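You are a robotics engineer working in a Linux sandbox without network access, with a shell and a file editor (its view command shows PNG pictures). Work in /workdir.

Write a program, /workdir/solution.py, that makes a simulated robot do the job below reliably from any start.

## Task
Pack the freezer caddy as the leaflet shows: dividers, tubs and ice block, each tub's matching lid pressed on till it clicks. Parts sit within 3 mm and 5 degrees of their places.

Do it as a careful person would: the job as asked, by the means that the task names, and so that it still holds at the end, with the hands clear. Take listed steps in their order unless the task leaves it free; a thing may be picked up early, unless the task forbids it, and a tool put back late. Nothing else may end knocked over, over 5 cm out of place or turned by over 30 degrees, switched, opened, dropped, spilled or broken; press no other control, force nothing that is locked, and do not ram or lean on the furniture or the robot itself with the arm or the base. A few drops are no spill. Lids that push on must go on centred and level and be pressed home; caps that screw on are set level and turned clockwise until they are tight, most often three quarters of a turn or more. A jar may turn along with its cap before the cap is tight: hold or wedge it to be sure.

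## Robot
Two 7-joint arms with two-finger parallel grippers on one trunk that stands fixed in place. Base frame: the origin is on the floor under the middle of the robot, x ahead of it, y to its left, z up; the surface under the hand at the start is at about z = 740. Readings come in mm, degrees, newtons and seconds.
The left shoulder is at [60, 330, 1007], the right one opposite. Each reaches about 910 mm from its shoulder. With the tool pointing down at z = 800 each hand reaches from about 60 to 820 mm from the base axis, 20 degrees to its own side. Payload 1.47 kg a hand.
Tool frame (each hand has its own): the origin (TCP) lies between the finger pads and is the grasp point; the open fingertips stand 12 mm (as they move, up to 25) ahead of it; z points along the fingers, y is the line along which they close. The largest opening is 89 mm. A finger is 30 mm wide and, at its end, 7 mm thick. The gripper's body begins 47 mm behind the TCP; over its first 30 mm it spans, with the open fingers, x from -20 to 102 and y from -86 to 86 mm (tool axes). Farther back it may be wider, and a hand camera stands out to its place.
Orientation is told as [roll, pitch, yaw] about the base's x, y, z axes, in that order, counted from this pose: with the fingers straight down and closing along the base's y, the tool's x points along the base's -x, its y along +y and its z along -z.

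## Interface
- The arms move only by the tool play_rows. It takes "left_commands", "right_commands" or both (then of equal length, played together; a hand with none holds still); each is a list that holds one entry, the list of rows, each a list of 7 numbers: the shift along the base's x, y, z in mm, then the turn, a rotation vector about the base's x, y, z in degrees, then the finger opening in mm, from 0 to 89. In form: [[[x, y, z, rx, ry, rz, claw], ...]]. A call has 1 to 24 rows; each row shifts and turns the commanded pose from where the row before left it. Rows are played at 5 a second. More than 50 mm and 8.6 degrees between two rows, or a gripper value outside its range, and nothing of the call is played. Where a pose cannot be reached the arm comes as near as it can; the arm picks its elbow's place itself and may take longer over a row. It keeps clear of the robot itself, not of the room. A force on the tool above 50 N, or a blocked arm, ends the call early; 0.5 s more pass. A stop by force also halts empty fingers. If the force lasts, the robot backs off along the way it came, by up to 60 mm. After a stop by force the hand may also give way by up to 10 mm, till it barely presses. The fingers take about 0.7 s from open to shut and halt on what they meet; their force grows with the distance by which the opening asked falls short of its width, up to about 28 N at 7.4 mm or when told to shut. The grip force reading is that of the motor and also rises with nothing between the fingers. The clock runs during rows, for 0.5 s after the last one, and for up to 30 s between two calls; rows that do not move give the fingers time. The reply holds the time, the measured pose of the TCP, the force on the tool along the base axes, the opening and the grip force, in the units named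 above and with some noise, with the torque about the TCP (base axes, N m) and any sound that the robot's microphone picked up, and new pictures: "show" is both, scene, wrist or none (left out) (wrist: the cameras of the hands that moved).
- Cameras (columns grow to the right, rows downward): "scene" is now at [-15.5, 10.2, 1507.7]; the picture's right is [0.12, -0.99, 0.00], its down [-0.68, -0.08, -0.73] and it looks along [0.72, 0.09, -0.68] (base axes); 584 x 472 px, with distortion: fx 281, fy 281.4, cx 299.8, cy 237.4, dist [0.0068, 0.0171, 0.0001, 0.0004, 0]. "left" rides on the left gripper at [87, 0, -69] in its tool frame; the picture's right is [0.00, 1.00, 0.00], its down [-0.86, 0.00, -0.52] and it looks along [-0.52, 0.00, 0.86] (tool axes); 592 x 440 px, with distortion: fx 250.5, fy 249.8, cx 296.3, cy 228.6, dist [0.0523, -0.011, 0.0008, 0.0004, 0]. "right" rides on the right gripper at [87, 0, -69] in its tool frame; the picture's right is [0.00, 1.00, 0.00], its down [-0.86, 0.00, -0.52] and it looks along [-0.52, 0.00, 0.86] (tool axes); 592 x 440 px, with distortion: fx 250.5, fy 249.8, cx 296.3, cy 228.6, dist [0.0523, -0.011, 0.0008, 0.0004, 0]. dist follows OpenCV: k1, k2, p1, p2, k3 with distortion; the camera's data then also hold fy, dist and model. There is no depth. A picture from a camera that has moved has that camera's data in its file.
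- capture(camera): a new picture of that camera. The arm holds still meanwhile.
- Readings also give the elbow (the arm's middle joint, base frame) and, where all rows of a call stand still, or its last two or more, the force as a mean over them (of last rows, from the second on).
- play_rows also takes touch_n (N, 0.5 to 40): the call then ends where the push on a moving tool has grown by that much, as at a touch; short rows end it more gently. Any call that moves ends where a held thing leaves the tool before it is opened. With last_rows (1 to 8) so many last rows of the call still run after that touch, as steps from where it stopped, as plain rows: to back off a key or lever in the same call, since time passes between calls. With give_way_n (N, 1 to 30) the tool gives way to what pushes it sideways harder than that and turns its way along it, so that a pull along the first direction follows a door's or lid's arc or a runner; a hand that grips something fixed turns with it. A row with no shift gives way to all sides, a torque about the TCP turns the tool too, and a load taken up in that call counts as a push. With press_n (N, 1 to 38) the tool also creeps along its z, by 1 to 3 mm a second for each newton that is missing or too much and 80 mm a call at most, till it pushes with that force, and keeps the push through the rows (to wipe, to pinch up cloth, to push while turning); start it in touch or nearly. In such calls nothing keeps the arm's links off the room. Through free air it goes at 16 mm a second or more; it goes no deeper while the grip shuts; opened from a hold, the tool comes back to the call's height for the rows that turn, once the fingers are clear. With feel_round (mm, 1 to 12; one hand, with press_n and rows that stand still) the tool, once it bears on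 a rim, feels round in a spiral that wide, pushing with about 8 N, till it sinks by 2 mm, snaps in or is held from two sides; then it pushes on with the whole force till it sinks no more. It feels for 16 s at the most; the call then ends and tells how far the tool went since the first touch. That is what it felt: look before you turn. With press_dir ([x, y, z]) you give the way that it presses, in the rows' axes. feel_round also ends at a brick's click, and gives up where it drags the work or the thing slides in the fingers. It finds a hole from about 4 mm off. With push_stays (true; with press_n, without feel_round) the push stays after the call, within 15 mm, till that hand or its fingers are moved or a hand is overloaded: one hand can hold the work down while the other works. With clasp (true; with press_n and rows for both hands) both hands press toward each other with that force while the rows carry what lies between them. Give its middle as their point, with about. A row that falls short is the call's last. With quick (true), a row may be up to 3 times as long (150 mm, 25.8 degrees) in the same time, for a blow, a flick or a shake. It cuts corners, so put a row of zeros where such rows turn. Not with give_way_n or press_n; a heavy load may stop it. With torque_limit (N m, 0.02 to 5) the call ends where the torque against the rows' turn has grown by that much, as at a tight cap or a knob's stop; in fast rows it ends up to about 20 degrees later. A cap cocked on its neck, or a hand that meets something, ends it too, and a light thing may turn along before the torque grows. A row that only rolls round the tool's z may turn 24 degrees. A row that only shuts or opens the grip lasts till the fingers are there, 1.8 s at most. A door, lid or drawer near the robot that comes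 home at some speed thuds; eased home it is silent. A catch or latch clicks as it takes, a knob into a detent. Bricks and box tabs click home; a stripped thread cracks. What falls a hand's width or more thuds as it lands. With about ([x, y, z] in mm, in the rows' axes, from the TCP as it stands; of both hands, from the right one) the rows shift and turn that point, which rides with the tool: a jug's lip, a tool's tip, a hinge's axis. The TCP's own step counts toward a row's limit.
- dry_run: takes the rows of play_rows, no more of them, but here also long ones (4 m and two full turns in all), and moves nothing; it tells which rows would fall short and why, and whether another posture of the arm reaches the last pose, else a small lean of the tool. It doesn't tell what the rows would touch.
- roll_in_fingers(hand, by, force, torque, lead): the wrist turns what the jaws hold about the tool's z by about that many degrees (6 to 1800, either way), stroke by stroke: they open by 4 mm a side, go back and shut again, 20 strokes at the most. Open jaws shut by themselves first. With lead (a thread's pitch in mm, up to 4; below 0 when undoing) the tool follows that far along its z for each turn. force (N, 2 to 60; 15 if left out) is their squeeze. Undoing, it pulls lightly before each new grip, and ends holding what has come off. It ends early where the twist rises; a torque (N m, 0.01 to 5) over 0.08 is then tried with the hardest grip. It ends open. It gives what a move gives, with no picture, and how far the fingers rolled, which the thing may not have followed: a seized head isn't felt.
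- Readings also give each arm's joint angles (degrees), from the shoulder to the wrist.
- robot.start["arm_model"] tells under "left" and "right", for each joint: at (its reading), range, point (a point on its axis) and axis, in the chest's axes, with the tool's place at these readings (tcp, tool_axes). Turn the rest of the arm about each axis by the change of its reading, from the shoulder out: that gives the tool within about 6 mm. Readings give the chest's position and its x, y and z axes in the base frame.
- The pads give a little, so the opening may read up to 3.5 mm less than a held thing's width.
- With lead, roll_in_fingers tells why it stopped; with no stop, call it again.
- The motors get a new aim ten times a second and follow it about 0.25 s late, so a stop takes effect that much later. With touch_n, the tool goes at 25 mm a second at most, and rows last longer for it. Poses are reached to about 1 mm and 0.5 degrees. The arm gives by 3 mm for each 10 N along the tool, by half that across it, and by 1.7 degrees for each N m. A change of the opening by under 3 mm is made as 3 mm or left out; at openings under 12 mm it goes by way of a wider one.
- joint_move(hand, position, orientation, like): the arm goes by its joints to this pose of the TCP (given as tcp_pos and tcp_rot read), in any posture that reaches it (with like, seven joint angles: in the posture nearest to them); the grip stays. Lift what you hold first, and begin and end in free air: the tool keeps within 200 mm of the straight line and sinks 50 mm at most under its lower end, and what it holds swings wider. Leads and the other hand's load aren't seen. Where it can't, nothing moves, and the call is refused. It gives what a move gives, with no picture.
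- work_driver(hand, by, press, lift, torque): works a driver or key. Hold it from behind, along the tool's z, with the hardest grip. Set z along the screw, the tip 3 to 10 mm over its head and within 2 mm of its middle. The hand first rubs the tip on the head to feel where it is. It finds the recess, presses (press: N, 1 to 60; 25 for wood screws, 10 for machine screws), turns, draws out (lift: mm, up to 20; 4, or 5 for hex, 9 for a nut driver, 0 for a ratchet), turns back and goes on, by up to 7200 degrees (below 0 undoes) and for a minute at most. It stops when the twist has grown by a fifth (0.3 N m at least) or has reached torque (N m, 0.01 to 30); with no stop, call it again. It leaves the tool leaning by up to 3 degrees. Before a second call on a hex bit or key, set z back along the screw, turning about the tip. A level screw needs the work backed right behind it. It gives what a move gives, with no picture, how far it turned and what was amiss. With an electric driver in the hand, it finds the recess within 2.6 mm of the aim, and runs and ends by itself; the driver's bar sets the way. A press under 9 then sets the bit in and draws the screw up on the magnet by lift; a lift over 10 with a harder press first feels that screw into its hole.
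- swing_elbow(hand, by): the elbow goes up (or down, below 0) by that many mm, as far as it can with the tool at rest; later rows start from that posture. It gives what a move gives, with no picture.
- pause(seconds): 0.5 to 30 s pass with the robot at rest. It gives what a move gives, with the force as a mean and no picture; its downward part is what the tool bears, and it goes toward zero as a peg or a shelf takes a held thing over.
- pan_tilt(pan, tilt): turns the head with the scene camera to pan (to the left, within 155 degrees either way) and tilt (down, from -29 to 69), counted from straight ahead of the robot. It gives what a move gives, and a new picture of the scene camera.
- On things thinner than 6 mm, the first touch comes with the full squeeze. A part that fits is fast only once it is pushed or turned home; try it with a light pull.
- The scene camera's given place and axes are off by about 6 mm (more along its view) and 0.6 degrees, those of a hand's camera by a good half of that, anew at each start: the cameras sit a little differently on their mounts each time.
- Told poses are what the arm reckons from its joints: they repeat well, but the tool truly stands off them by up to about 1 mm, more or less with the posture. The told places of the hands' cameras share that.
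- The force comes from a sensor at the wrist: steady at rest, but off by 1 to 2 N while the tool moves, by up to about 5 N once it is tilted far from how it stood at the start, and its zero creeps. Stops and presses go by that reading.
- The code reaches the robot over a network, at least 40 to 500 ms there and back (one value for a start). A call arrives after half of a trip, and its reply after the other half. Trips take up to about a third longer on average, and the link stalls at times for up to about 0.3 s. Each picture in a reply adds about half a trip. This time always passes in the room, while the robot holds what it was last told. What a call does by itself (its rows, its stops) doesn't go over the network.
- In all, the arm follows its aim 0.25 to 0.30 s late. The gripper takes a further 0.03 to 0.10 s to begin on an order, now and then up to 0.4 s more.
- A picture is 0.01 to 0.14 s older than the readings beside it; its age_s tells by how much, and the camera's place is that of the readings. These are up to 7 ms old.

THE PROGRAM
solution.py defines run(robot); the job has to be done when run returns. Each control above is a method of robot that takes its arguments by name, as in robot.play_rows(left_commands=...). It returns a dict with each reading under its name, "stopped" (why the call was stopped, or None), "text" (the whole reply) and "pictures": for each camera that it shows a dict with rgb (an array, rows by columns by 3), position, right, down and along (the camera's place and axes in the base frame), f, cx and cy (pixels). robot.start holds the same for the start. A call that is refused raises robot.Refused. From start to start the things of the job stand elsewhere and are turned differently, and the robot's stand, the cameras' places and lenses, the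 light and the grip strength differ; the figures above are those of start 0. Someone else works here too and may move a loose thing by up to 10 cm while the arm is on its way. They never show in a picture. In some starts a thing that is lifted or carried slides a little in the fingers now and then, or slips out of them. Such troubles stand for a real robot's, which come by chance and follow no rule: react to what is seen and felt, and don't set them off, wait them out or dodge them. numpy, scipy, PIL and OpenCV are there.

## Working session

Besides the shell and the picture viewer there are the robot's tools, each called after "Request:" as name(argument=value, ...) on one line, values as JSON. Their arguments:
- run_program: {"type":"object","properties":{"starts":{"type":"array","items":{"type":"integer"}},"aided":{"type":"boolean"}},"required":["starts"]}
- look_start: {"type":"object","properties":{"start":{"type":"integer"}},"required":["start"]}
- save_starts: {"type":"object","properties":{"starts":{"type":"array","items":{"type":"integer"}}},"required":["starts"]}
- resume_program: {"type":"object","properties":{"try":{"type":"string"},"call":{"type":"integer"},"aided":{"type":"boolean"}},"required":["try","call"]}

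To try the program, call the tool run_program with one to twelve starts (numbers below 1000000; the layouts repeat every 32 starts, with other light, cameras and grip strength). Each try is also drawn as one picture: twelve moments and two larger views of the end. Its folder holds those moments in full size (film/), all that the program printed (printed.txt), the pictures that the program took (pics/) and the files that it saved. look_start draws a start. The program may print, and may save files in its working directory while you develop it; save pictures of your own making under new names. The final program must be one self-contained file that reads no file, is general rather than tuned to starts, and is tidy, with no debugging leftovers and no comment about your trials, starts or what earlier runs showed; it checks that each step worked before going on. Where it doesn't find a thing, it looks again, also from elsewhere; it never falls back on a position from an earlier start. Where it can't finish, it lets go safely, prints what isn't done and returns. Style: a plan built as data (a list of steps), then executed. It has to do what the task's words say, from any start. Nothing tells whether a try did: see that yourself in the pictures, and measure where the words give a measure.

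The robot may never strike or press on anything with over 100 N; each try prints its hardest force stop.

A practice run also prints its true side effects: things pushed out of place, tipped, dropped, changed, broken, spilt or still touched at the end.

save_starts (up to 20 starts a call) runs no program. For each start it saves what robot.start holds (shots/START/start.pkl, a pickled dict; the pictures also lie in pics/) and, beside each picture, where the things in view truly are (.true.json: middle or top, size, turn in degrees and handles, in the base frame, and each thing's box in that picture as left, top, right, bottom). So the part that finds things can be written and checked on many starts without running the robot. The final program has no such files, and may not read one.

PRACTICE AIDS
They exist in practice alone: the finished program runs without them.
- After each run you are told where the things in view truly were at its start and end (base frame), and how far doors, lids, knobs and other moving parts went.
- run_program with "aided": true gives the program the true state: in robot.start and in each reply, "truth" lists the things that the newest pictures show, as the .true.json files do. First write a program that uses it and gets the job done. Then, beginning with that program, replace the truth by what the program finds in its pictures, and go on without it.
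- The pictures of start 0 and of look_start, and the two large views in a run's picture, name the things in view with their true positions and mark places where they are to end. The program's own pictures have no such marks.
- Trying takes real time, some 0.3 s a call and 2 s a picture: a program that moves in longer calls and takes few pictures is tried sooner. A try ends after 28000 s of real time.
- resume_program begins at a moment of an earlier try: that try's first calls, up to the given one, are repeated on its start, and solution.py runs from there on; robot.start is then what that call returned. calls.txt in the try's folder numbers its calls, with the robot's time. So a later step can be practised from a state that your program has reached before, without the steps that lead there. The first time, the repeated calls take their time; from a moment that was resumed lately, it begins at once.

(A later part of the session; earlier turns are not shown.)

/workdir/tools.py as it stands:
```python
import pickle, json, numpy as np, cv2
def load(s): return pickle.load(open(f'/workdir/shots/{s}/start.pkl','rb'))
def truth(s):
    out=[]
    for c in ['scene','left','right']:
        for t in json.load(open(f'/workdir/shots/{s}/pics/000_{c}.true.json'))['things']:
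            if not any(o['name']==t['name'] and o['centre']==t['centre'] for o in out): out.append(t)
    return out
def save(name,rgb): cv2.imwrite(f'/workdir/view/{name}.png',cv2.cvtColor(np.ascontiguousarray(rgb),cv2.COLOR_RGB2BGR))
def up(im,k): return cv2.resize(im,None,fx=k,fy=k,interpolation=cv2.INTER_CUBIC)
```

View /workdir/view/a.png

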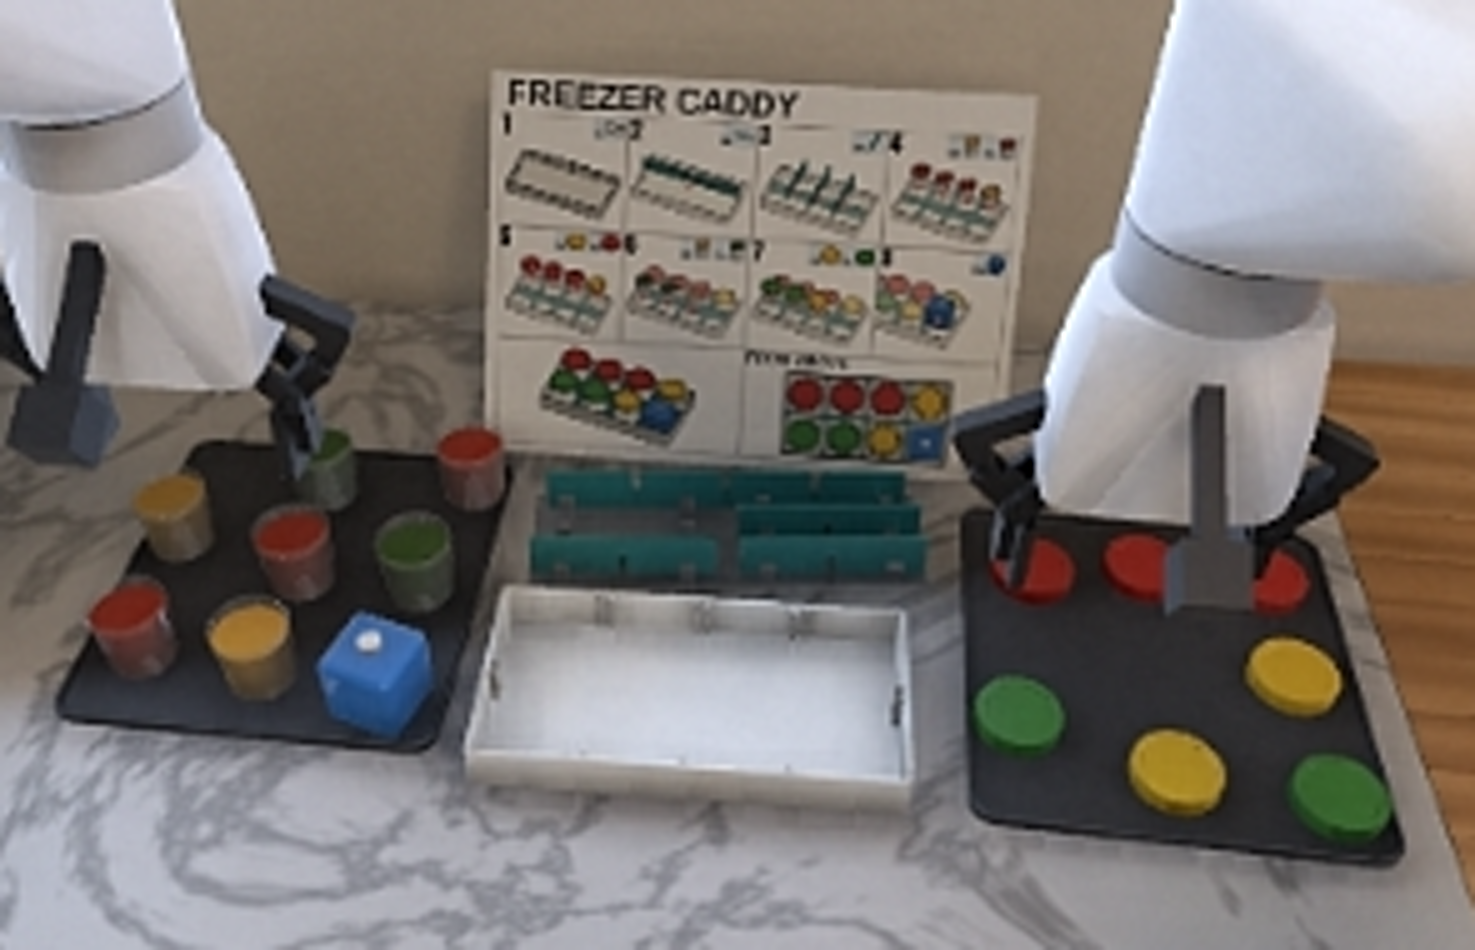

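View /workdir/view/b.png

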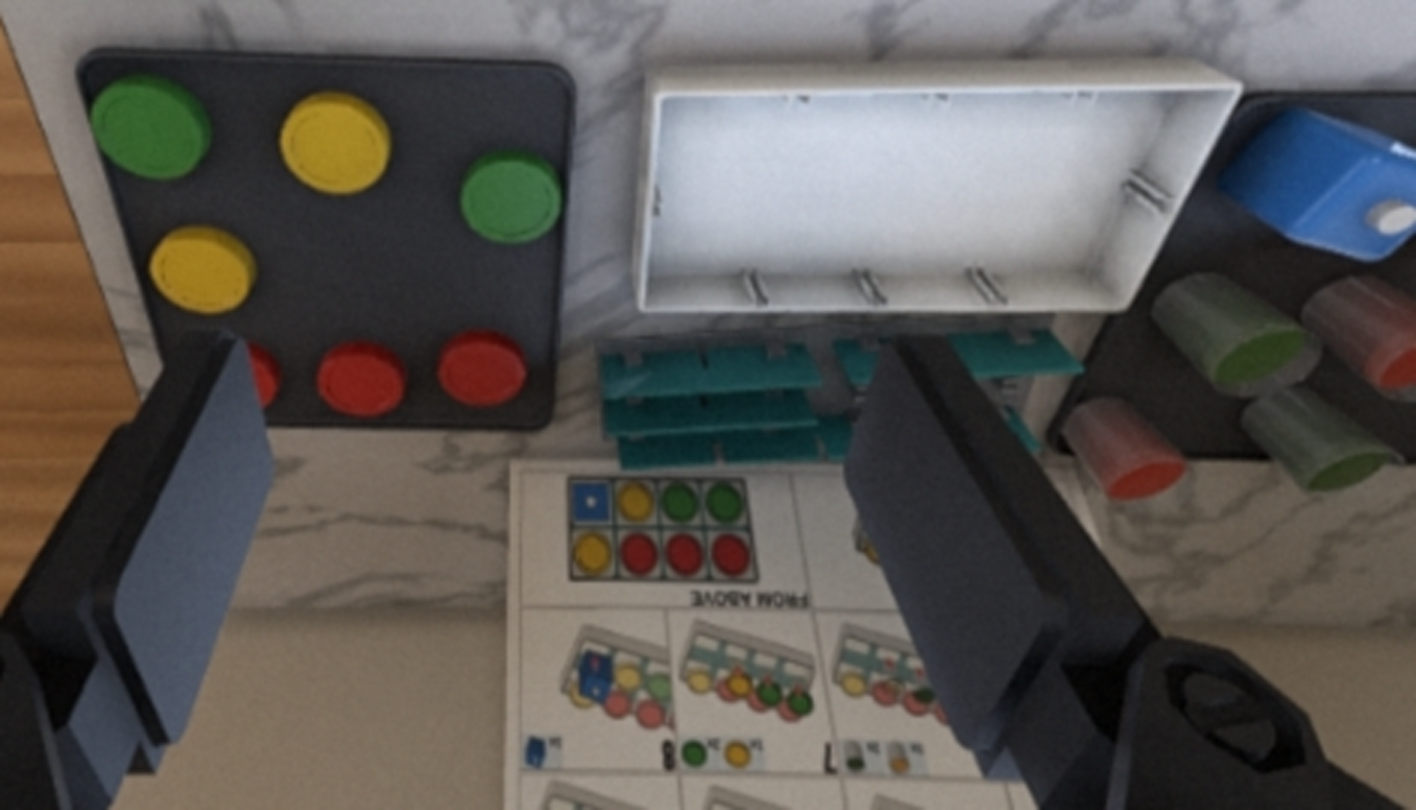

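View /workdir/view/c.png

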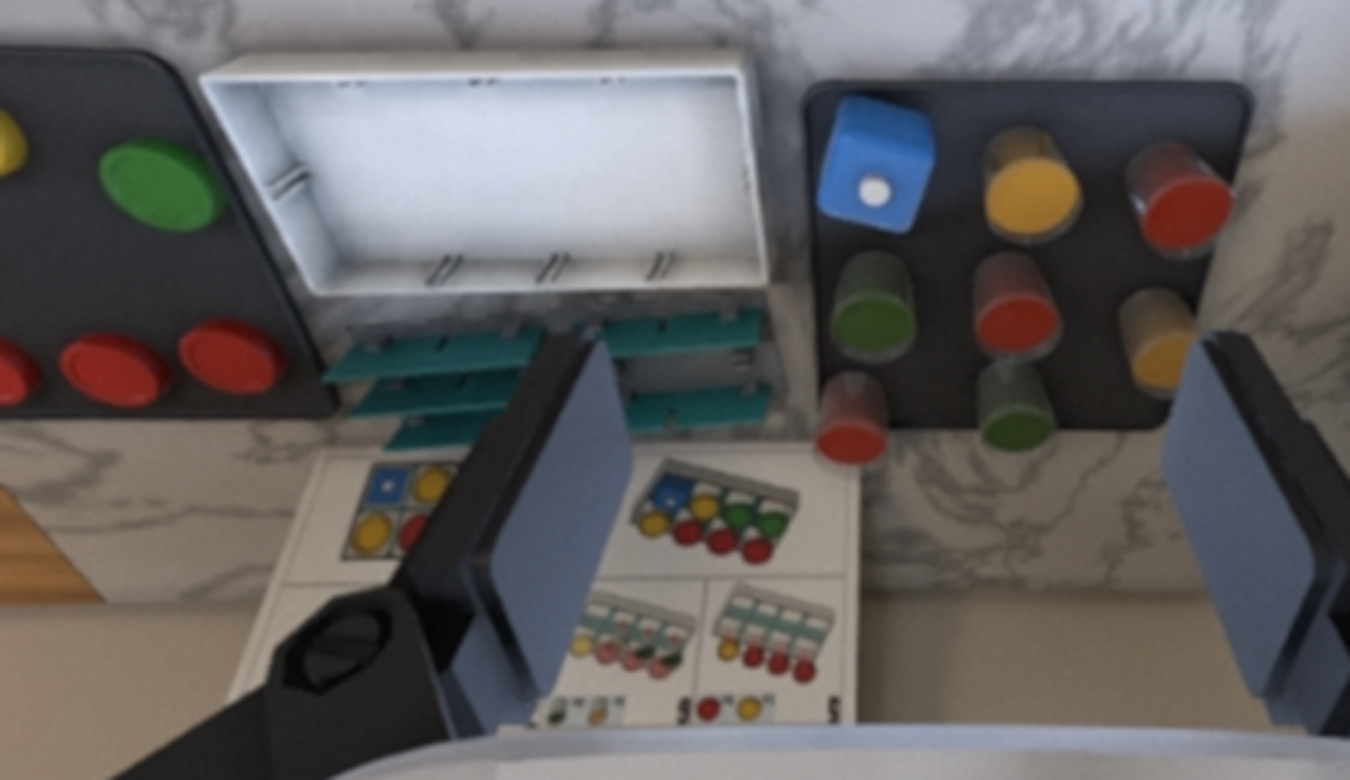

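```bash
cd /workdir; python3 -c "
from tools import *
for g in range(4):
    ims=[]
    for s in range(g*8,g*8+8):
        d=load(s); im=up(d['pictures']['scene']['rgb'][130:350,140:470],2.4).copy()
        cv2.putText(im,str(s),(5,30),0,1,(255,0,0),2); ims.append(im)
    save(f'g{g}',np.vstack([np.hstack(ims[i:i+2]) for i in range(0,8,2)]))
"
```

```text
(no output)
```

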